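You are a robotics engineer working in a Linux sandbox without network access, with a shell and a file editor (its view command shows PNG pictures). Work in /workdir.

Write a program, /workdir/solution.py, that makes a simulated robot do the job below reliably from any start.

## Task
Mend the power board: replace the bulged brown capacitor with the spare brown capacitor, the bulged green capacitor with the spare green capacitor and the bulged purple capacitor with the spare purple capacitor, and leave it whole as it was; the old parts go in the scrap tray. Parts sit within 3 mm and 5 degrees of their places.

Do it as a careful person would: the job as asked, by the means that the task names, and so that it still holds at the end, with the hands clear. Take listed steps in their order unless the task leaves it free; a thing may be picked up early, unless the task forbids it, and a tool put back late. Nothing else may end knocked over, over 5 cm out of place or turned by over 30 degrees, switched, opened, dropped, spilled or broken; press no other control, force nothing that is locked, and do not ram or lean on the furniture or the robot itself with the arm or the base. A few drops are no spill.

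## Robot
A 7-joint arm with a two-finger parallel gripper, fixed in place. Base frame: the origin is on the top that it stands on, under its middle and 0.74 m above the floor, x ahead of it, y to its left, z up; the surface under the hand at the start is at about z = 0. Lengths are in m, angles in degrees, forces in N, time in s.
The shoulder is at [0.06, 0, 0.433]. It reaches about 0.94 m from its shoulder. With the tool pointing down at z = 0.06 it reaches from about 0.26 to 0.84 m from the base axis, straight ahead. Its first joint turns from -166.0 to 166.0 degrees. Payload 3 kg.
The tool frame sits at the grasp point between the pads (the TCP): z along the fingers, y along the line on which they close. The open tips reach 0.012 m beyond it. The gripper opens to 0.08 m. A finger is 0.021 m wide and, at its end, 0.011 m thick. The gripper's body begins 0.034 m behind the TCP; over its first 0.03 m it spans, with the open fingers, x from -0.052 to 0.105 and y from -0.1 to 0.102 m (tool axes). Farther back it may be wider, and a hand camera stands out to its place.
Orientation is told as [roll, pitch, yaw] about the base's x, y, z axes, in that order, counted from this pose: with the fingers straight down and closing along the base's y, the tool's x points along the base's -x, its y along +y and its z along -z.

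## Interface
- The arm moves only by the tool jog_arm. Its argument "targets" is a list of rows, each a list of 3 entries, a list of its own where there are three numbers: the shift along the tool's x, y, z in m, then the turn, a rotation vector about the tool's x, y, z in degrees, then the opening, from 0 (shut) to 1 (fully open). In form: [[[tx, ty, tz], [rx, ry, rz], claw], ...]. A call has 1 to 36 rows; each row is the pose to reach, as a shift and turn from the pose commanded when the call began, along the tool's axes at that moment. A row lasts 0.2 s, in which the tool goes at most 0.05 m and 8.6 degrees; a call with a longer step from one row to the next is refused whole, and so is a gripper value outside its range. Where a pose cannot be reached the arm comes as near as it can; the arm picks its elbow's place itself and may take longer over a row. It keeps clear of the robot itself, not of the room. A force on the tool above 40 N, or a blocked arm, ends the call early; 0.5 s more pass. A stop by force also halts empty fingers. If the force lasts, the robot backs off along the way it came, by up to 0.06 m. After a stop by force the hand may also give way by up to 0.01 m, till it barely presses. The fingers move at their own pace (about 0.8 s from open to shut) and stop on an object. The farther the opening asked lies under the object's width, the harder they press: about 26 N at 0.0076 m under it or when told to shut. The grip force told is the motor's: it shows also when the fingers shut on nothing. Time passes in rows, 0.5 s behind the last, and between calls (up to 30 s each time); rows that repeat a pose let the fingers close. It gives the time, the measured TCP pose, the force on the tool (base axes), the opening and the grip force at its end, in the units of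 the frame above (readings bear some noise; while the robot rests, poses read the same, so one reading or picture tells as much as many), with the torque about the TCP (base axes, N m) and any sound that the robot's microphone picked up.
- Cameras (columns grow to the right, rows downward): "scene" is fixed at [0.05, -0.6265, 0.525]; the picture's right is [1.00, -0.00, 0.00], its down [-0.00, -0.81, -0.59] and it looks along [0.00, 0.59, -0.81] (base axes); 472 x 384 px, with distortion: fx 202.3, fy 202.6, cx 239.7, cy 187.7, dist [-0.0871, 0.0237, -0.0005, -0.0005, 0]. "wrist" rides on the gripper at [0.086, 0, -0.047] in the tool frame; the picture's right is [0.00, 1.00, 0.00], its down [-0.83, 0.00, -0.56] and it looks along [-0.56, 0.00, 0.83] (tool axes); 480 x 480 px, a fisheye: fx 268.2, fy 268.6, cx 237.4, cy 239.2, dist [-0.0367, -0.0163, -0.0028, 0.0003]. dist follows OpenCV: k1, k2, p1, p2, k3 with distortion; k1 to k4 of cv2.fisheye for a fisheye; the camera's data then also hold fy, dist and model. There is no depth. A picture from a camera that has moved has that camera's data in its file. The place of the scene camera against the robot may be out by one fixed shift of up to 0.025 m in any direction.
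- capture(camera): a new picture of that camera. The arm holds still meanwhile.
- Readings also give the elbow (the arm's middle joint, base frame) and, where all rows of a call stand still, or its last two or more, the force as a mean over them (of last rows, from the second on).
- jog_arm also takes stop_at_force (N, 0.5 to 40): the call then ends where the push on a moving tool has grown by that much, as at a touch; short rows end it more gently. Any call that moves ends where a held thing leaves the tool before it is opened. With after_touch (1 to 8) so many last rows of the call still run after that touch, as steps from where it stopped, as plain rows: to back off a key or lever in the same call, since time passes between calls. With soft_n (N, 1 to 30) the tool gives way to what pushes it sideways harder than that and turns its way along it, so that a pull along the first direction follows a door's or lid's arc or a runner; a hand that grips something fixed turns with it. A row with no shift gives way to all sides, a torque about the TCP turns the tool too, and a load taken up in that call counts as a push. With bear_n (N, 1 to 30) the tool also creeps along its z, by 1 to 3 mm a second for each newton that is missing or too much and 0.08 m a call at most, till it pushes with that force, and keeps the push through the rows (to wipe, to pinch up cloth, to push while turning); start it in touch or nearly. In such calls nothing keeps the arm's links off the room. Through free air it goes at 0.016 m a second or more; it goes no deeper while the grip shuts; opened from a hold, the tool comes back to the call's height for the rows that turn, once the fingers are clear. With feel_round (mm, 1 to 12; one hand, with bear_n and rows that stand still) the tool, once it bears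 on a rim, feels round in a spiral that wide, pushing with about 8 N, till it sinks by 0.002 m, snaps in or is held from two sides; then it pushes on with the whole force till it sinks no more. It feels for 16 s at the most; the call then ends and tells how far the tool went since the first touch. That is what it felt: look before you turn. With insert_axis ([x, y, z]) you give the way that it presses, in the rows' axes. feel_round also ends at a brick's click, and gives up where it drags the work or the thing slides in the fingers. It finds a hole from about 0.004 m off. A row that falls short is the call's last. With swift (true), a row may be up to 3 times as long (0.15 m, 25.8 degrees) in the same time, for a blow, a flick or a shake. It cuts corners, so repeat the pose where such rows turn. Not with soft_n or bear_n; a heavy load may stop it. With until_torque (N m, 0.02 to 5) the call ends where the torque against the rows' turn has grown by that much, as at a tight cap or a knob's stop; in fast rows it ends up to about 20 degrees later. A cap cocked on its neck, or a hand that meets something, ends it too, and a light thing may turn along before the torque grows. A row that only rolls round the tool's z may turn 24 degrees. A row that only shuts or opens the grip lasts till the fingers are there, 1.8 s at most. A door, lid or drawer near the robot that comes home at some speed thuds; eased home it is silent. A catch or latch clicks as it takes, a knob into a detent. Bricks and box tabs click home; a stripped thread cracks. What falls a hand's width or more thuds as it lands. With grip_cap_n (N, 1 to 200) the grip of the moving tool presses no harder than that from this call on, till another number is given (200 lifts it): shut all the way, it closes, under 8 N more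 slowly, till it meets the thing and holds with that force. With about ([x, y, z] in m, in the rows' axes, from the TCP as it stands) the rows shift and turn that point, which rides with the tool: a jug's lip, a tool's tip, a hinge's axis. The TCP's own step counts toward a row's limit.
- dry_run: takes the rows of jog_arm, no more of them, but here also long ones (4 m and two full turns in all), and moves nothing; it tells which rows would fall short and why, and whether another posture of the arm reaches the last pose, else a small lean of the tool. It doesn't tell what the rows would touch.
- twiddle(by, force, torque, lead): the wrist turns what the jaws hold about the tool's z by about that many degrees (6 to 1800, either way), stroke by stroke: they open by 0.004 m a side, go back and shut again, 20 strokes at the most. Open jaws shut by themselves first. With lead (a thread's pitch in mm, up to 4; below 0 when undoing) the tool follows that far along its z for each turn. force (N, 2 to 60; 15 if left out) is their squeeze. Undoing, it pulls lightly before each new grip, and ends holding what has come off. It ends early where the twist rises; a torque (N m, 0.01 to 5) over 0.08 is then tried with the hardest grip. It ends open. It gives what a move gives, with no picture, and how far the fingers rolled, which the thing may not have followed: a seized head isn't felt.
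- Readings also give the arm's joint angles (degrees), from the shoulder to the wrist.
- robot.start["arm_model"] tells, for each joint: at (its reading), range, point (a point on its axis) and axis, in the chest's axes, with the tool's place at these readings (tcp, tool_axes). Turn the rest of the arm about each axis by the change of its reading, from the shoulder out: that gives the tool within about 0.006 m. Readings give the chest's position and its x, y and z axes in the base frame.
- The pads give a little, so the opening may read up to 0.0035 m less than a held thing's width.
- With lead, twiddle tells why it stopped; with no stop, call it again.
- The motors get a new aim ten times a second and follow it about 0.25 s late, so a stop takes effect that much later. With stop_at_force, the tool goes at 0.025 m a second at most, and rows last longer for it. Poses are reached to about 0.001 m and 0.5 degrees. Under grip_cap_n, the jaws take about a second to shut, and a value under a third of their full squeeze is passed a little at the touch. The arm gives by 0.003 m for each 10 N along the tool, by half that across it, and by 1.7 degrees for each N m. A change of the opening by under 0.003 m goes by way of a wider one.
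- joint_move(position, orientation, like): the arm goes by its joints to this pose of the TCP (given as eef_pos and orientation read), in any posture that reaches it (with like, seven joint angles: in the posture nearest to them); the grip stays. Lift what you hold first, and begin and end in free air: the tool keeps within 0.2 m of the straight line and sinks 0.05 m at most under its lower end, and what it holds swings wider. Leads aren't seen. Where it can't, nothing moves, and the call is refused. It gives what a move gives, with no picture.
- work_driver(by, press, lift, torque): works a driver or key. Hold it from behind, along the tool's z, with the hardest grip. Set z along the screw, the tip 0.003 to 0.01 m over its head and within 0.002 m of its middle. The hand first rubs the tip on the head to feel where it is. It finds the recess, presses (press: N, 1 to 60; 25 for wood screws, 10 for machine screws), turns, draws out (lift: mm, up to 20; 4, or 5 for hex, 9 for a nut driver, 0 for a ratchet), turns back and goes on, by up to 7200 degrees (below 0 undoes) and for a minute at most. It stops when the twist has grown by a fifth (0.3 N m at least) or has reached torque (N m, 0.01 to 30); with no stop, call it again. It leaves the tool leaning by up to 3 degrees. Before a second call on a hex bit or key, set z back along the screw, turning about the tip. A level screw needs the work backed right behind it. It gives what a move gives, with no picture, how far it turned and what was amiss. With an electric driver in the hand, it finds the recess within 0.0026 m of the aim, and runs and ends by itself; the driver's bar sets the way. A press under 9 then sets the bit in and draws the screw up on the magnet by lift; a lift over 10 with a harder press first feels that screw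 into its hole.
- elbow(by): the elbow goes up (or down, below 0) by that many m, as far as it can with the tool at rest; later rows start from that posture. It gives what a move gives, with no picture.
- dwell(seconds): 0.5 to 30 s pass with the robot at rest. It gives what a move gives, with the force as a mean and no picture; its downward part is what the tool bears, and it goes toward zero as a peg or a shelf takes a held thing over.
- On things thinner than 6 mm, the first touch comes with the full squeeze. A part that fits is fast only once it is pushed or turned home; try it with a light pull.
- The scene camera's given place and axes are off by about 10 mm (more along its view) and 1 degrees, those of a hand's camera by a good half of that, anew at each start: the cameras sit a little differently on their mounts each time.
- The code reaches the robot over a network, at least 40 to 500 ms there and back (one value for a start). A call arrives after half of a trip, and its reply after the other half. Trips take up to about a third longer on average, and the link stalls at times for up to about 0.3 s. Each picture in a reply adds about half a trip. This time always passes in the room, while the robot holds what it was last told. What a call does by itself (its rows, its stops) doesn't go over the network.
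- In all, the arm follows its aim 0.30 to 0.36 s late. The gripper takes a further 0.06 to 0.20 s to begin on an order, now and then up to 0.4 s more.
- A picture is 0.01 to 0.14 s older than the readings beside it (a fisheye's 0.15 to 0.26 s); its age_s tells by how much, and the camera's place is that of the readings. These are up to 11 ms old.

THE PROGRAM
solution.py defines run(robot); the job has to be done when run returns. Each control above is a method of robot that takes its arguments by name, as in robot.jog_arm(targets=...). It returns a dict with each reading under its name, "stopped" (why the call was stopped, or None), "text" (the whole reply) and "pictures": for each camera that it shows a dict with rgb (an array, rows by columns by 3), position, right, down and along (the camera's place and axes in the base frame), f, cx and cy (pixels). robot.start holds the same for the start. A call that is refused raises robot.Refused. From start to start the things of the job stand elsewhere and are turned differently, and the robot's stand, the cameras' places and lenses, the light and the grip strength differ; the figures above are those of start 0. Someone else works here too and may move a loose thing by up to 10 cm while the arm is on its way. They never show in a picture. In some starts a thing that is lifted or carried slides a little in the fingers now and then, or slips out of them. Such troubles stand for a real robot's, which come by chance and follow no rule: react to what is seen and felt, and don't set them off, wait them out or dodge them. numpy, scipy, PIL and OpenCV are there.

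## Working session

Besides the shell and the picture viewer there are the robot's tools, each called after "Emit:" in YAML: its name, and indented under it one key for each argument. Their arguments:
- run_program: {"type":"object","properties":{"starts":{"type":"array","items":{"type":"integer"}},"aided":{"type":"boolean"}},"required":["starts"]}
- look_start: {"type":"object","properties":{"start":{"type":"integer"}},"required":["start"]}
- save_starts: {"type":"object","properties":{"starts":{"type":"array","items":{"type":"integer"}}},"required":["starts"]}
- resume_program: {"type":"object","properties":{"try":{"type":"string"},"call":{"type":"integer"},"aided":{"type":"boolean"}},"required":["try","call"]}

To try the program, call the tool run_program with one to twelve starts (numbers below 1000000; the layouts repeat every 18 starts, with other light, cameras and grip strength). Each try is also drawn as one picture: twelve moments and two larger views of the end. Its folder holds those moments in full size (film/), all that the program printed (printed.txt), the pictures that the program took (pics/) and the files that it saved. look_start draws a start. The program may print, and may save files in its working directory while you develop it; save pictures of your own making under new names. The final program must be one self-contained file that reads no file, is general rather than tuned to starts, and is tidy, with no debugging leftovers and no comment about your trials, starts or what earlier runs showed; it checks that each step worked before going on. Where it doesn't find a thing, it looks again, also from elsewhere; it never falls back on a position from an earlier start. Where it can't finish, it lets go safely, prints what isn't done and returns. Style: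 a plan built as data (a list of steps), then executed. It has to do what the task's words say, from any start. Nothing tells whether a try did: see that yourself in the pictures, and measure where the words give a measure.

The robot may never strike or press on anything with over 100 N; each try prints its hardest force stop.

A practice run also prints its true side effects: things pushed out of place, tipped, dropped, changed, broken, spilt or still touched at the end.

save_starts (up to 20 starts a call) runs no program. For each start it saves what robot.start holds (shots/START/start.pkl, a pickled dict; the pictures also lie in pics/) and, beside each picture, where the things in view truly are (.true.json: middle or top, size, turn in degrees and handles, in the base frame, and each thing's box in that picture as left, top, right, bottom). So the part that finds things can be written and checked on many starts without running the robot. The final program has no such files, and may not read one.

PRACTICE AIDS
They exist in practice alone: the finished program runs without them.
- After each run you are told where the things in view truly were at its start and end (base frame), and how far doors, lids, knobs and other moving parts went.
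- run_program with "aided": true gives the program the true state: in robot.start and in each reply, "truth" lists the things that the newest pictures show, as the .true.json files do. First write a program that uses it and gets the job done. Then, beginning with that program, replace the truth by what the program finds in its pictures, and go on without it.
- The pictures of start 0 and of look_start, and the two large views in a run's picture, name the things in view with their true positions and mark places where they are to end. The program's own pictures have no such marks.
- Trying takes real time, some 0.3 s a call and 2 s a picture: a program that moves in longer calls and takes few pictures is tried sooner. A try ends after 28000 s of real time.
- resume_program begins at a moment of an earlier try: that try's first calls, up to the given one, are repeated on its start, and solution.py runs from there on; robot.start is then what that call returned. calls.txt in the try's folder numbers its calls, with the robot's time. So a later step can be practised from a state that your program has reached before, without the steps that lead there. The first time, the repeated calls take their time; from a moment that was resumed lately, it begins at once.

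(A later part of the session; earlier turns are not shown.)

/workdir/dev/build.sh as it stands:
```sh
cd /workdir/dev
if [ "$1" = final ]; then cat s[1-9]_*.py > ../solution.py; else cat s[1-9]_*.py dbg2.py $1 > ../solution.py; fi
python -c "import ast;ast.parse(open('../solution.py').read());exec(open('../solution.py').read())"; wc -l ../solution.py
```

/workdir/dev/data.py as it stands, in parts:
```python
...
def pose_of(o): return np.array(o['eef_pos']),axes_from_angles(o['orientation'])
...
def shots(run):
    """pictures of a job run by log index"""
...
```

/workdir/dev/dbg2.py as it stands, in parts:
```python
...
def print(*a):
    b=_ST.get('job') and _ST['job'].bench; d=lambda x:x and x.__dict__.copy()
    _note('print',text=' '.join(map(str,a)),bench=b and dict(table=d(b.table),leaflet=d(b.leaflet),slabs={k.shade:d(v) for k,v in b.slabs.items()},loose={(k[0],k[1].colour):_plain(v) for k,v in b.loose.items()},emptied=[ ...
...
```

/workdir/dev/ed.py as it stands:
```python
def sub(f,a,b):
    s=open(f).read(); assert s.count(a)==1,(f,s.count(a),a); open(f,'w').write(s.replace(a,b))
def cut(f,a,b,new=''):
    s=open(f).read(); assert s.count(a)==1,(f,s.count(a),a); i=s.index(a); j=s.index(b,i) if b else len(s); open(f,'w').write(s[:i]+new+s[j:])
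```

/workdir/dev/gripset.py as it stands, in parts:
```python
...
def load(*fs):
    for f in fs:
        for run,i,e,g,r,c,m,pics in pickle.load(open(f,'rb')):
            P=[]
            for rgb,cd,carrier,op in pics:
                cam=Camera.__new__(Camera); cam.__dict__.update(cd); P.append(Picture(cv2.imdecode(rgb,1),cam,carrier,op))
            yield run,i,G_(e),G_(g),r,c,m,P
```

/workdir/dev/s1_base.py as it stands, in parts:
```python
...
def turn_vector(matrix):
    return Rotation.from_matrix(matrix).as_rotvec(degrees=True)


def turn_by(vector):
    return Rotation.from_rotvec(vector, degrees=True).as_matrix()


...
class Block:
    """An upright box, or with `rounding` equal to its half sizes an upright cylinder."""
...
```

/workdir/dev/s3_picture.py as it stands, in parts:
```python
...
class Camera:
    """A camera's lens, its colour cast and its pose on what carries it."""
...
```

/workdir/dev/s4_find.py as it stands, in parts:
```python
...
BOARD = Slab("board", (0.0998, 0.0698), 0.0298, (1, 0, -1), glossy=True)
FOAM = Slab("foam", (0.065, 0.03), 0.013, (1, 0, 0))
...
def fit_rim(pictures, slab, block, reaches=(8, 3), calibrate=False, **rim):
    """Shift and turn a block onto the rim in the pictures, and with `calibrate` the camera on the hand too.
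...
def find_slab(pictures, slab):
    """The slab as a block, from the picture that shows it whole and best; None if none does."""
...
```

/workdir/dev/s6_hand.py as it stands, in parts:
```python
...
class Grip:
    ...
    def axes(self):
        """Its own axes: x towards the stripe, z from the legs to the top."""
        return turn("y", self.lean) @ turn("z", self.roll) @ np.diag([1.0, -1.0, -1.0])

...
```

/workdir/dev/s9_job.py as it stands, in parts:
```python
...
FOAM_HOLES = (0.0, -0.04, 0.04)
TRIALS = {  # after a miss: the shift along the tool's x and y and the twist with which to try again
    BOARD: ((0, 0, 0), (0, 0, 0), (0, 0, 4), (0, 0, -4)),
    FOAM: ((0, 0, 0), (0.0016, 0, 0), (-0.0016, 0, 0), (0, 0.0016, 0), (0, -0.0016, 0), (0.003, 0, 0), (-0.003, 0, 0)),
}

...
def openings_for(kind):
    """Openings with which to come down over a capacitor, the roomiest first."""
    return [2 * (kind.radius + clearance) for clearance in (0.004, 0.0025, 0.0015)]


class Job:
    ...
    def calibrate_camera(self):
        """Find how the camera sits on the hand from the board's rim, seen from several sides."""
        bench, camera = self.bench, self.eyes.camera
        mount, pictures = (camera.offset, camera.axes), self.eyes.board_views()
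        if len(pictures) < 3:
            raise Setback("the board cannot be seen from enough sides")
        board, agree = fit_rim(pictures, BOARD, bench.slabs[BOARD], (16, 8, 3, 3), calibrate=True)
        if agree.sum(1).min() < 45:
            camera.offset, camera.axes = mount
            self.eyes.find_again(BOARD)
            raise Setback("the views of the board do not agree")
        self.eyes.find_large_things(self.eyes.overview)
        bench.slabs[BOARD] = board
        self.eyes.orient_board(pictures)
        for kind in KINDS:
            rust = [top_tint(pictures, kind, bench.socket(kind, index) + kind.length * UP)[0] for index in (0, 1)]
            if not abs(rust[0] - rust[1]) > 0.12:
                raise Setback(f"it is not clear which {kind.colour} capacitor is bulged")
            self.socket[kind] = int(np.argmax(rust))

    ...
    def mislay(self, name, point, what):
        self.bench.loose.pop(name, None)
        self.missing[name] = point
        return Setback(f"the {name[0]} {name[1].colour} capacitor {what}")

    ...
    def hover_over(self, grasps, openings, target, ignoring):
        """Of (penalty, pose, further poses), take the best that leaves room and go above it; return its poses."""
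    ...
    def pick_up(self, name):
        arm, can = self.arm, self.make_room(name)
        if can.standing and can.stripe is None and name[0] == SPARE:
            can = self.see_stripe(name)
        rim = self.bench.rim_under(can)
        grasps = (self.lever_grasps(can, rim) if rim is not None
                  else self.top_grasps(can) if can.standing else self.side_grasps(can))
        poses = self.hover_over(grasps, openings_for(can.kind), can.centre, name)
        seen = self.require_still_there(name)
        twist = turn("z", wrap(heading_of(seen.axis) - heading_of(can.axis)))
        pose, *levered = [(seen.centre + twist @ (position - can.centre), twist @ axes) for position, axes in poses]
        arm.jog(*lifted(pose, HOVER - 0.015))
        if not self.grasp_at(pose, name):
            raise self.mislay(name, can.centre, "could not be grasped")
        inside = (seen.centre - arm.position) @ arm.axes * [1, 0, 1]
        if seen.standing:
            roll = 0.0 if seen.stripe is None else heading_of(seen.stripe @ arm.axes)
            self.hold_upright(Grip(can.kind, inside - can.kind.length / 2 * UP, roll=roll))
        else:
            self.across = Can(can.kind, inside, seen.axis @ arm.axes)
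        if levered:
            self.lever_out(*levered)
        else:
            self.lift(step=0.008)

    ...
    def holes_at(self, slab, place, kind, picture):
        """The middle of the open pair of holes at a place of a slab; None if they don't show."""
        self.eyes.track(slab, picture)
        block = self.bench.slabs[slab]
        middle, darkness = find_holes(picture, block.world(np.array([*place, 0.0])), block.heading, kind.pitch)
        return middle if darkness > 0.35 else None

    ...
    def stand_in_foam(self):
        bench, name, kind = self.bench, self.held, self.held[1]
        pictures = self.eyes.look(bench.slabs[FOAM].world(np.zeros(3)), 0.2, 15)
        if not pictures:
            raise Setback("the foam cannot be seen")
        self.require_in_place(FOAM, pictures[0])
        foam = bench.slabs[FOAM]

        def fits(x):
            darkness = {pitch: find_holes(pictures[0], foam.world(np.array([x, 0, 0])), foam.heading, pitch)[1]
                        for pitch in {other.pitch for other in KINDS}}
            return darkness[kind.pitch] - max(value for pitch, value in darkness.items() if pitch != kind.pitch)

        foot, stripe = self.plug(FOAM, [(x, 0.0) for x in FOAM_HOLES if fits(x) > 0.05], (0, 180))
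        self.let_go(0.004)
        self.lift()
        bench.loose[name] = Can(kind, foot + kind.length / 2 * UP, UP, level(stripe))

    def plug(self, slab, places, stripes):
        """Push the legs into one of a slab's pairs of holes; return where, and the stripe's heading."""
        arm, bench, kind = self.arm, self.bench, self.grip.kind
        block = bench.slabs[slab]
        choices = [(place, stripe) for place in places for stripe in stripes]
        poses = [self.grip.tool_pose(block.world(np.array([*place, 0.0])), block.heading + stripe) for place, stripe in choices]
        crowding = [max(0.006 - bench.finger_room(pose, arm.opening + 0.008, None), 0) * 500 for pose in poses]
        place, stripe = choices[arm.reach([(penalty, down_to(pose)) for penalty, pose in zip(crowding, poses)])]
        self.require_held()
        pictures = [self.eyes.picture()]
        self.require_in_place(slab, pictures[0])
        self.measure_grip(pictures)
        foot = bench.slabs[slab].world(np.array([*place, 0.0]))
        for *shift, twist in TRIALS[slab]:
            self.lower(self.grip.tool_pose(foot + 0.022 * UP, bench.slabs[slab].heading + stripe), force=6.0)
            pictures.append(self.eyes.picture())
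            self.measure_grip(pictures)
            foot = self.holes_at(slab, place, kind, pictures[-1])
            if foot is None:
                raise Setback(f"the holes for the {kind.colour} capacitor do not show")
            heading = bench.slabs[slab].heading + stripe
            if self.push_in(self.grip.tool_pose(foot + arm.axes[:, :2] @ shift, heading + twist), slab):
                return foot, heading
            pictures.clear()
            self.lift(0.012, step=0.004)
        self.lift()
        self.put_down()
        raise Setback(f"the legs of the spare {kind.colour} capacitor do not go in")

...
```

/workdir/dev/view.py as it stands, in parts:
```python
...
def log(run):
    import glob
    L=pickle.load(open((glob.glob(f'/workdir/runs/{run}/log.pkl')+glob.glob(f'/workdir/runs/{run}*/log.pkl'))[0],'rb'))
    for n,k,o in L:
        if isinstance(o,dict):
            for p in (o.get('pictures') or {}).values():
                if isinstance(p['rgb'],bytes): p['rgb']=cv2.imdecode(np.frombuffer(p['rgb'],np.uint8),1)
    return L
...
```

View /workdir/v/a.png

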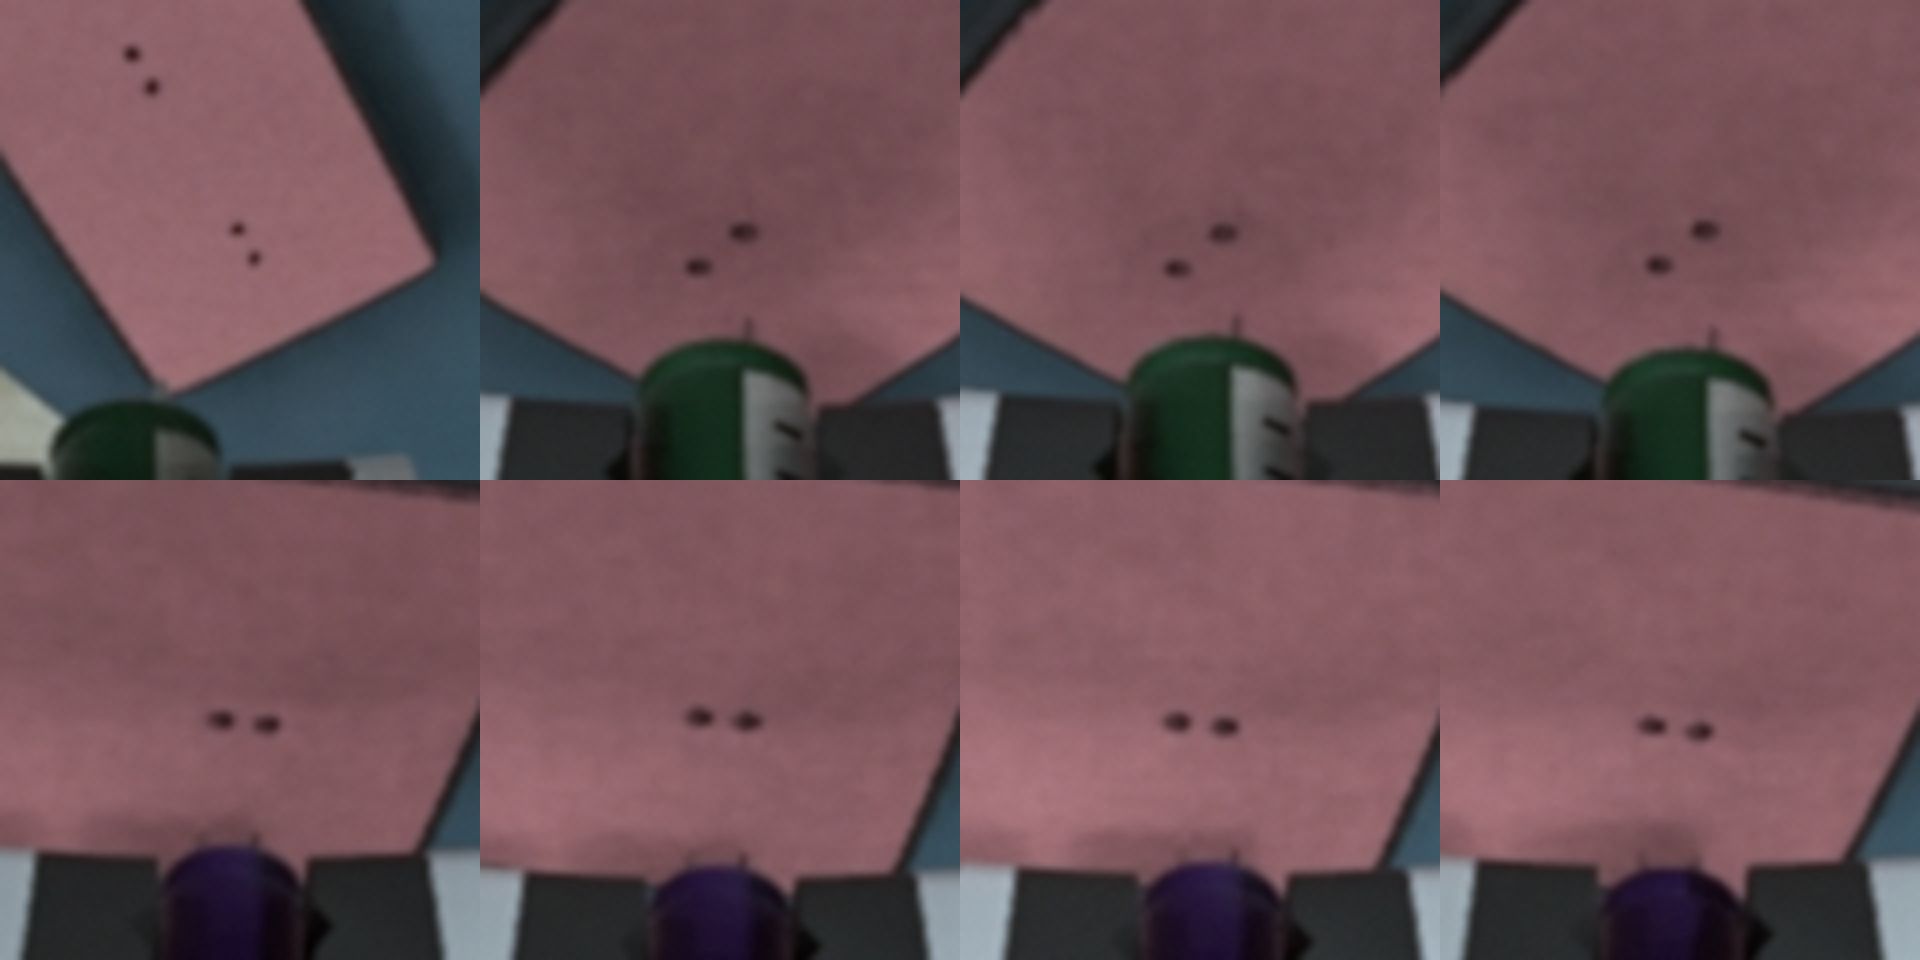

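```bash
cd /workdir/dev; cat > t.py <<'E'
from data import *
L=log('041_start18')
for i in list(range(760,832))+list(range(945,952))+[518,519,560,561,562,563]:
    n,k,o=L[i]
    if n=='jog_arm' and (k.get('stop_at_force')==3 or i in (949,950,563)):
        T={t['name']:t for t in o['truth']}; c=T['spare purple capacitor' if i>600 else 'spare green capacitor']; f=T.get('spares tray')
        print(i,np.array(o['eef_pos'])*1000,o['orientation'],c['centre'],c['yaw'],c['tilt'],'foam',f and (f['centre'],f['yaw']))
print([ (k['bench']['slabs']['foam']['centre'],k['bench']['slabs']['foam']['heading']) for n,k,o in L if n=='note' and k.get('bench') and k['bench']['slabs'].get('foam')][-6:])
import glob
for f in sorted(glob.glob('../runs/0[34]*/log.pkl')):
    run=f.split('/')[2]
    if run<'032': continue
    L=pickle.load(open(f,'rb')); ev=[]; cur=None
    for i,(n,k,o) in enumerate(L):
        if n=='note' and k['tag']=='enter' and k['name']=='plug': cur=k['args'][0]; ev.append([cur[0],0,[]])
        if n=='note' and k['tag']=='enter' and k['name']=='push_in': ev[-1][1]+=1
        if n=='note' and k['tag']=='enter' and k['name'] not in('plug','push_in'): cur=None
        if n=='note' and k['tag']=='result' and k['name']=='find_holes' and cur: ev[-1][2].append(round(float(k['value'][1]),2))
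    print(run,' '.join(f'{a}{b}:{min(c,default=0)}' for a,b,c in ev))
E
python t.py
```

```text
769 [ -23.7 -550.8   35.3] [0.2, -0.4, -7.7] [-0.018, -0.552, 0.026] -104.0 1 foam ([-0.029, -0.593, 0.007], -105.0)
779 [ -25.  -551.1   36.1] [-0.2, -0.2, -7.7] [-0.02, -0.552, 0.027] -104.0 1 foam ([-0.029, -0.593, 0.007], -105.0)
789 [ -21.9 -551.7   35.4] [0.2, -0.4, -7.2] [-0.017, -0.552, 0.026] -104.0 1 foam ([-0.028, -0.593, 0.007], -106.0)
799 [ -21.8 -550.5   35.2] [-0.1, -0.8, -7.7] [-0.016, -0.551, 0.026] -104.0 1 foam ([-0.028, -0.592, 0.007], -106.0)
809 [ -22.3 -552.8   36. ] [-0.3, -0.2, -8.2] [-0.017, -0.554, 0.027] -105.0 1 foam ([-0.028, -0.592, 0.007], -106.0)
819 [ -25.5 -549.5   35.8] [0.2, -0.5, -7.7] [-0.02, -0.55, 0.027] -104.0 1 foam ([-0.028, -0.593, 0.007], -106.0)
829 [ -19.7 -551.9   35.9] [0.0, -0.9, -8.1] [-0.015, -0.553, 0.027] -105.0 1 foam ([-0.028, -0.593, 0.007], -106.0)
948 [ -22.  -552.    28.8] [0.1, -0.7, -5.6] [-0.016, -0.552, 0.021] -105.0 1 foam ([-0.028, -0.593, 0.007], -106.0)
949 [ -22.  -551.9   28.7] [0.2, -0.7, -5.6] [-0.016, -0.552, 0.021] -105.0 0 foam ([-0.028, -0.593, 0.007], -106.0)
950 [ -23.4 -552.2   74.9] [0.1, -0.7, -5.6] [-0.016, -0.552, 0.021] -105.0 0 foam ([-0.028, -0.593, 0.007], -106.0)
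519 [ -42.  -629.7   39.8] [0.1, 0.8, -63.8] [-0.04, -0.633, 0.029] -105.0 0 foam ([-0.028, -0.593, 0.007], -105.0)
561 [ -40.3 -629.9   33.9] [-0.2, 0.5, -63.6] [-0.039, -0.633, 0.023] -105.0 0 foam ([-0.028, -0.593, 0.007], -105.0)
563 [ -40.2 -630.2   77. ] [0.3, 0.7, -63.6] [-0.039, -0.633, 0.023] -105.0 0 foam ([-0.028, -0.593, 0.007], -105.0)
[(array([-0.029, -0.592]), np.float64(75.37794847838116)), (array([-0.029, -0.592]), np.float64(75.43032516860775)), (array([-0.029, -0.592]), np.float64(75.43032516860775)), (array([-0.029, -0.591]), np.float64(74.68393984208573)), (array([-0.029, -0.592]), np.float64(74.67696664658226)), (array([-0.029, -0.592]), np.float64(74.67696664658226))]
032_start0 b1:0.75 f1:0.38 b1:0.83 b1:0.63
032_start12 
032_start4 b1:0.8 f1:0.61 b1:0.8 b1:0.71
032_start6 b1:0.98 b1:0.83 b1:0.77
032_start9 b1:0.85 b0:0 b1:1.01 b1:0.78
035_start10 b1:0.71 f1:0.4 b1:0.83 b1:0.64
035_start11 b1:0.83 f1:0.81 b1:0.95 f1:0.78 b1:0.83
035_start12 b1:0.77 b1:0.83
035_start13 b1:0.79 b1:0.88 b1:0.79
035_start14 b1:0.79 f1:0.73 b1:0.94 f1:0.57 b1:0.96
035_start15 b1:0.73 b1:0.82 f1:0.59 b1:0.83
035_start16 b1:0.91 f1:0.75 b1:0.92 f1:0.72 b1:0.93
035_start17 f1:0.79 b1:1.11 f1:0.79 b1:0.94 f1:0.71 b1:0.79
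035_start2 b0:0 f1:0.51 b1:0.9 f1:0.53 b1:0.85 f1:0.62 b1:0.85
035_start8 b1:0.8 f1:0.71 b1:0.9 f1:0.54 b1:0.96
037_start10 
037_start16 
038_start10 
038_start16 f1:0.73 b1:0.94
039_start10 
039_start13 b1:0.8
039_start16 
040_start10 b1:0.74
040_start13 f1:0.75 b1:0.73
040_start16 b1:0.84
040_start17 f1:0.78 b1:0.88
041_start18 b1:0.77 f0:0.3 f0:0.32 f0:0.25 f0:0.35 f0:0.34 f1:0.32 f1:0.36 b1:0.92 f7:0.43 f1:0.44 b1:0.96
041_start19 b1:0.78 f1:0.66 b1:0.84 f2:0.45 b1:0.88
041_start20 b0:0 f1:0.55 b1:0.89 f1:0.47 b1:0.86 f1:0.75 b1:0.81
041_start21 f1:0.54 b1:0.84 f1:0.38 b1:0.87 f1:0.63 b1:0.82
041_start22 b1:0.79 f3:0.73 b1:0.95 f1:0.77 b1:0.91
041_start23 b1:0.76 f3:0.56 b1:0.75 f1:0.63 b1:0.81
041_start24 f1:0.52 b1:0.95 f1:0.65 b1:0.86 f1:0.46 b1:0.69
041_start25 
041_start26 b1:0.88 f1:0.5 b1:0.97 f1:0.47 b1:0.94
041_start27 b1:0.82 b1:0.89 f3:0.48 b1:0.96
041_start28 b1:0.83 f1:0.53 b1:0.99 b1:0.69
041_start30 b1:0.77 b1:0.88 f1:0.7 b1:0.76
```

```bash
cd /workdir/dev; python - <<'E'
from ed import *
sub('s9_job.py','''    FOAM: ((0, 0, 0), (0.0016, 0, 0), (-0.0016, 0, 0), (0, 0.0016, 0), (0, -0.0016, 0), (0.003, 0, 0), (-0.003, 0, 0)),
''','''    FOAM: ((0, 0, 0), (-1.2, 0, 0), (1.2, 0, 0), (0, 0, 0), (-0.7, 1.1, 0), (-0.7, -1.1, 0), (0.7, 1.1, 0), (0.7, -1.1, 0),
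           (-2.4, 0, 0), (2.4, 0, 0), (0, 0, 0)),
''')
sub('s9_job.py',"the shift along the tool's x and y and the twist","the shift along the tool's x and y (mm) and the twist")
sub('s9_job.py',"foot + arm.axes[:, :2] @ shift, heading","foot + arm.axes[:, :2] @ shift / 1000, heading")
sub('s9_job.py',"return middle if darkness > 0.35 else None","return middle if darkness > (0.35 if slab is BOARD else 0.15) else None")
sub('s9_job.py',"return darkness[kind.pitch] - max(value for pitch, value in darkness.items() if pitch != kind.pitch)","return darkness[kind.pitch] > 1.12 * max(value for pitch, value in darkness.items() if pitch != kind.pitch)")
sub('s9_job.py',"if fits(x) > 0.05]","if fits(x)]")
E
cat > t.py <<'E'
from data import *
import sys
from multiprocessing import Pool
def one(run):
    S=shots(run); L=S.log; out=[]
    starts=[i for i,(n,k,o) in enumerate(L) if n=='note' and k['tag']=='enter' and k['name']=='calibrate_camera']
    for a in starts:
        b=next(j for j in range(a+1,len(L)) if L[j][0]=='note'); ids=[i for i in S.ids if a<i<b]
        blk=[k['value'] for n,k,o in L[:a] if n=='note' and k.get('name')=='find_slab' and k['args'][1]=='board'][-1]; r=[]
        T=[t for i in ids for t in L[i][2]['truth'] if t['name']=='dead power board'][0]
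        for reaches in ((16,8,3,3),(30,20,12,6,3,3)):
            P=[S[i] for i in ids]; cam=Camera(L[0][2]['pictures']['wrist'],pose_of(L[0][2])); o0,a0=cam.offset,cam.axes
            for p in P: p.camera=cam
            B,ag=fit_rim(P,BOARD,Block(**blk),reaches,calibrate=True)
            r.append(f"{ag.sum(1)} err {(B.centre[:2]-T['centre'][:2])*1000} mount {(cam.offset-o0)*1000} {turn_vector(a0.T@cam.axes)}")
        out.append(run+'\n   '+'\n   '.join(r))
    return '\n'.join(out)
np.set_printoptions(precision=1)
print('\n'.join(Pool(2).map(one,[f'041_start{n}' for n in (25,18,19,20,21,22,23,24,26,27,28,30)])))
E
python t.py
```

```text
041_start25
   [54 64 66 40] err [-12.8  -5.7] mount [-0.7 -1.5 -3.6] [-1.1  0.9 -1.4]
   [105  84 104 107] err [-0.4  0.1] mount [-13.    2.3  13.5] [-0.8 -0.1 -0.5]
041_start25
   [106  96 105 106  97] err [-0.4  0.1] mount [-13.3   3.1  13.3] [-0.7 -0.3 -0.6]
   [105  95 106 107  96] err [-0.3  0.1] mount [-13.3   3.2  13.3] [-0.7 -0.4 -0.6]
041_start18
   [106 100  88 105  99] err [ 0.4 -0.6] mount [-9.  -0.5  8.8] [ 0.1  0.7 -0.6]
   [106 100  88 105  99] err [ 0.4 -0.6] mount [-9.  -0.5  8.8] [ 0.1  0.7 -0.6]
041_start19
   [100  96 107 116  98] err [ 0.5 -0.3] mount [-2.1  0.1 -3. ] [-1.1  0.1  0.2]
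   [100  96 107 116  98] err [ 0.5 -0.3] mount [-2.1  0.1 -3. ] [-1.1  0.1  0.2]
041_start20
   [101  91  93 103] err [ 0.5 -0.4] mount [ 5.5  5.  10.7] [-0.4 -0.  -0.6]
   [101  91  93 103] err [ 0.5 -0.4] mount [ 5.5  5.  10.7] [-0.4 -0.  -0.6]
041_start21
   [102  96 104 104] err [0.3 0.3] mount [ 6.  -1.2 -0.8] [ 0.1 -0.   0.5]
   [102  96 104 104] err [0.3 0.3] mount [ 6.  -1.2 -0.8] [ 0.1 -0.   0.5]
041_start22
   [101  91 100 105  88] err [-0.3  0.1] mount [-7.5 -3.2  5.4] [ 0.  -0.1 -0.2]
   [101  91 100 105  88] err [-0.3  0.1] mount [-7.5 -3.2  5.4] [ 0.  -0.1 -0.2]
041_start23
   [111 118  96 109 113] err [ 0.1 -0. ] mount [ 3.  -3.1 -4.7] [-0.1  0.3 -0.9]
   [111 118  96 109 113] err [ 0.1 -0. ] mount [ 3.  -3.1 -4.7] [-0.1  0.3 -0.9]
041_start24
   [115 115 100 108 109] err [-0.3 -0.1] mount [ 2.7  0.5 -8.8] [ 0.1  0.5 -0.4]
   [115 115 100 108 109] err [-0.3 -0.1] mount [ 2.7  0.5 -8.8] [ 0.1  0.5 -0.4]
041_start26
   [102  83 105  89  84] err [0.2 0.3] mount [-2.2  4.   9.6] [-0.   0.6 -0.6]
   [102  83 105  89  84] err [0.2 0.3] mount [-2.2  4.   9.6] [-0.1  0.6 -0.6]
041_start27
   [109  91 109 106] err [-0.2 -0.4] mount [-3.2 -2.8 -2.8] [-0.3 -0.1 -0.1]
   [109  91 109 106] err [-0.2 -0.4] mount [-3.2 -2.8 -2.8] [-0.3 -0.1 -0.1]
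041_start28
   [111  98 116 115  98] err [-0.1 -0.5] mount [ 2.8 -0.4 -3.1] [ 0.  -0.  -0.2]
   [111  98 116 115  98] err [-0.1 -0.5] mount [ 2.8 -0.3 -3.1] [ 0.  -0.  -0.2]
041_start30
   [110 113 100 111 103] err [0.2 0.1] mount [ 3.5  1.  -7.3] [-0.   0.8 -0.1]
   [110 113 100 111 103] err [0.2 0.1] mount [ 3.5  1.  -7.3] [-0.   0.8 -0.1]
```

```bash
cd /workdir/dev; cat > t.py <<'E'
from data import *
import sys
from multiprocessing import Pool
def one(run):
    S=shots(run); L=S.log; out=[]; rng=np.random.default_rng(int(run[9:]))
    a=[i for i,(n,k,o) in enumerate(L) if n=='note' and k['tag']=='enter' and k['name']=='calibrate_camera'][0]
    b=next(j for j in range(a+1,len(L)) if L[j][0]=='note'); ids=[i for i in S.ids if a<i<b]
    T=[t for i in ids for t in L[i][2]['truth'] if t['name']=='dead power board'][0]; good=S[S.ids[-1]].camera
    P=[S[i] for i in ids]; O=[S[i] for i in S.ids[:3]]; res={}
    for trial in range(4):
        off=good.offset+good.axes@np.array([*rng.normal(0,0.005,2),(-1)**trial*0.028]); ax=good.axes@turn_by(rng.normal(0,1.0,3))
        cam=Camera(L[0][2]['pictures']['wrist'])
        for p in P+O: p.camera=cam
        cam.offset,cam.axes=off,ax; blk=find_slab(O,BOARD)
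        if blk is None: res.setdefault('none',[]).append(trial); continue
        for reaches in ((30,20,12,6,3,3),(48,36,24,14,7,3,3)):
            cam.offset,cam.axes=off,ax
            B,ag=fit_rim(P,BOARD,blk,reaches,calibrate=True)
            res.setdefault(reaches[0],[]).append((int(ag.sum(1).min()),round(float(np.linalg.norm(cam.offset-good.offset))*1000,1)))
    return f'{run} {res}'
print('\n'.join(Pool(2).map(one,[f'041_start{n}' for n in (25,18,19,20,21,22,23,24,26,27,28,30)])))
E
time python t.py
```

```text
041_start25 {30: [(84, 0.8), (84, 0.8), (84, 0.8), (84, 0.8)], 48: [(84, 0.8), (84, 0.8), (84, 0.8), (84, 0.8)]}
041_start18 {30: [(88, 0.0), (88, 0.0), (88, 0.0), (88, 0.0)], 48: [(88, 0.0), (88, 0.0), (88, 0.0), (88, 0.0)]}
041_start19 {30: [(96, 0.0), (96, 0.0), (96, 0.0), (96, 0.0)], 48: [(96, 0.0), (96, 0.0), (96, 0.0), (96, 0.0)]}
041_start20 {30: [(91, 0.0), (91, 0.0), (91, 0.0), (91, 0.0)], 48: [(91, 0.0), (91, 0.0), (91, 0.0), (91, 0.0)]}
041_start21 {30: [(96, 0.0), (96, 0.0), (96, 0.0), (96, 0.0)], 48: [(96, 0.0), (96, 0.0), (96, 0.0), (96, 0.0)]}
041_start22 {30: [(88, 0.0), (88, 0.0), (88, 0.0), (88, 0.0)], 48: [(88, 0.0), (88, 0.0), (88, 0.0), (88, 0.0)]}
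041_start23 {30: [(96, 0.0), (96, 0.0), (96, 0.0), (96, 0.0)], 48: [(96, 0.0), (96, 0.0), (96, 0.0), (96, 0.0)]}
041_start24 {30: [(100, 0.0), (100, 0.0), (100, 0.0), (100, 0.0)], 48: [(100, 0.0), (100, 0.0), (100, 0.0), (100, 0.0)]}
041_start26 {30: [(83, 0.0), (83, 0.0), (83, 0.0), (83, 0.0)], 48: [(83, 0.0), (83, 0.0), (83, 0.0), (83, 0.0)]}
041_start27 {30: [(91, 0.0), (91, 0.0), (91, 0.0), (91, 0.0)], 48: [(91, 0.0), (91, 0.0), (91, 0.0), (91, 0.0)]}
041_start28 {30: [(98, 0.0), (98, 0.0), (98, 0.0), (98, 0.0)], 48: [(98, 0.0), (98, 0.0), (98, 0.0), (98, 0.0)]}
041_start30 {30: [(100, 0.0), (100, 0.0), (100, 0.0), (100, 0.0)], 48: [(100, 0.0), (100, 0.0), (100, 0.0), (100, 0.0)]}
real	0m24.961s
user	0m48.108s
sys	0m0.607s
```

```bash
cd /workdir/dev; python - <<'E'
from ed import *
sub('s9_job.py',"(16, 8, 3, 3), calibrate=True)","(36, 24, 14, 7, 3, 3), calibrate=True)")
sub('s9_job.py',"agree.sum(1).min() < 45","agree.sum(1).min() < 60")
sub('s9_job.py',"""        poses = self.hover_over(grasps, openings_for(can.kind), can.centre, name)
""","""        try:
            poses = self.hover_over(grasps, openings_for(can.kind), can.centre, name)
        except NoWay:
            raise self.mislay(name, can.centre, "cannot be got at") from None
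""")
E
sh build.sh
```

```text
2011 ../solution.py
```

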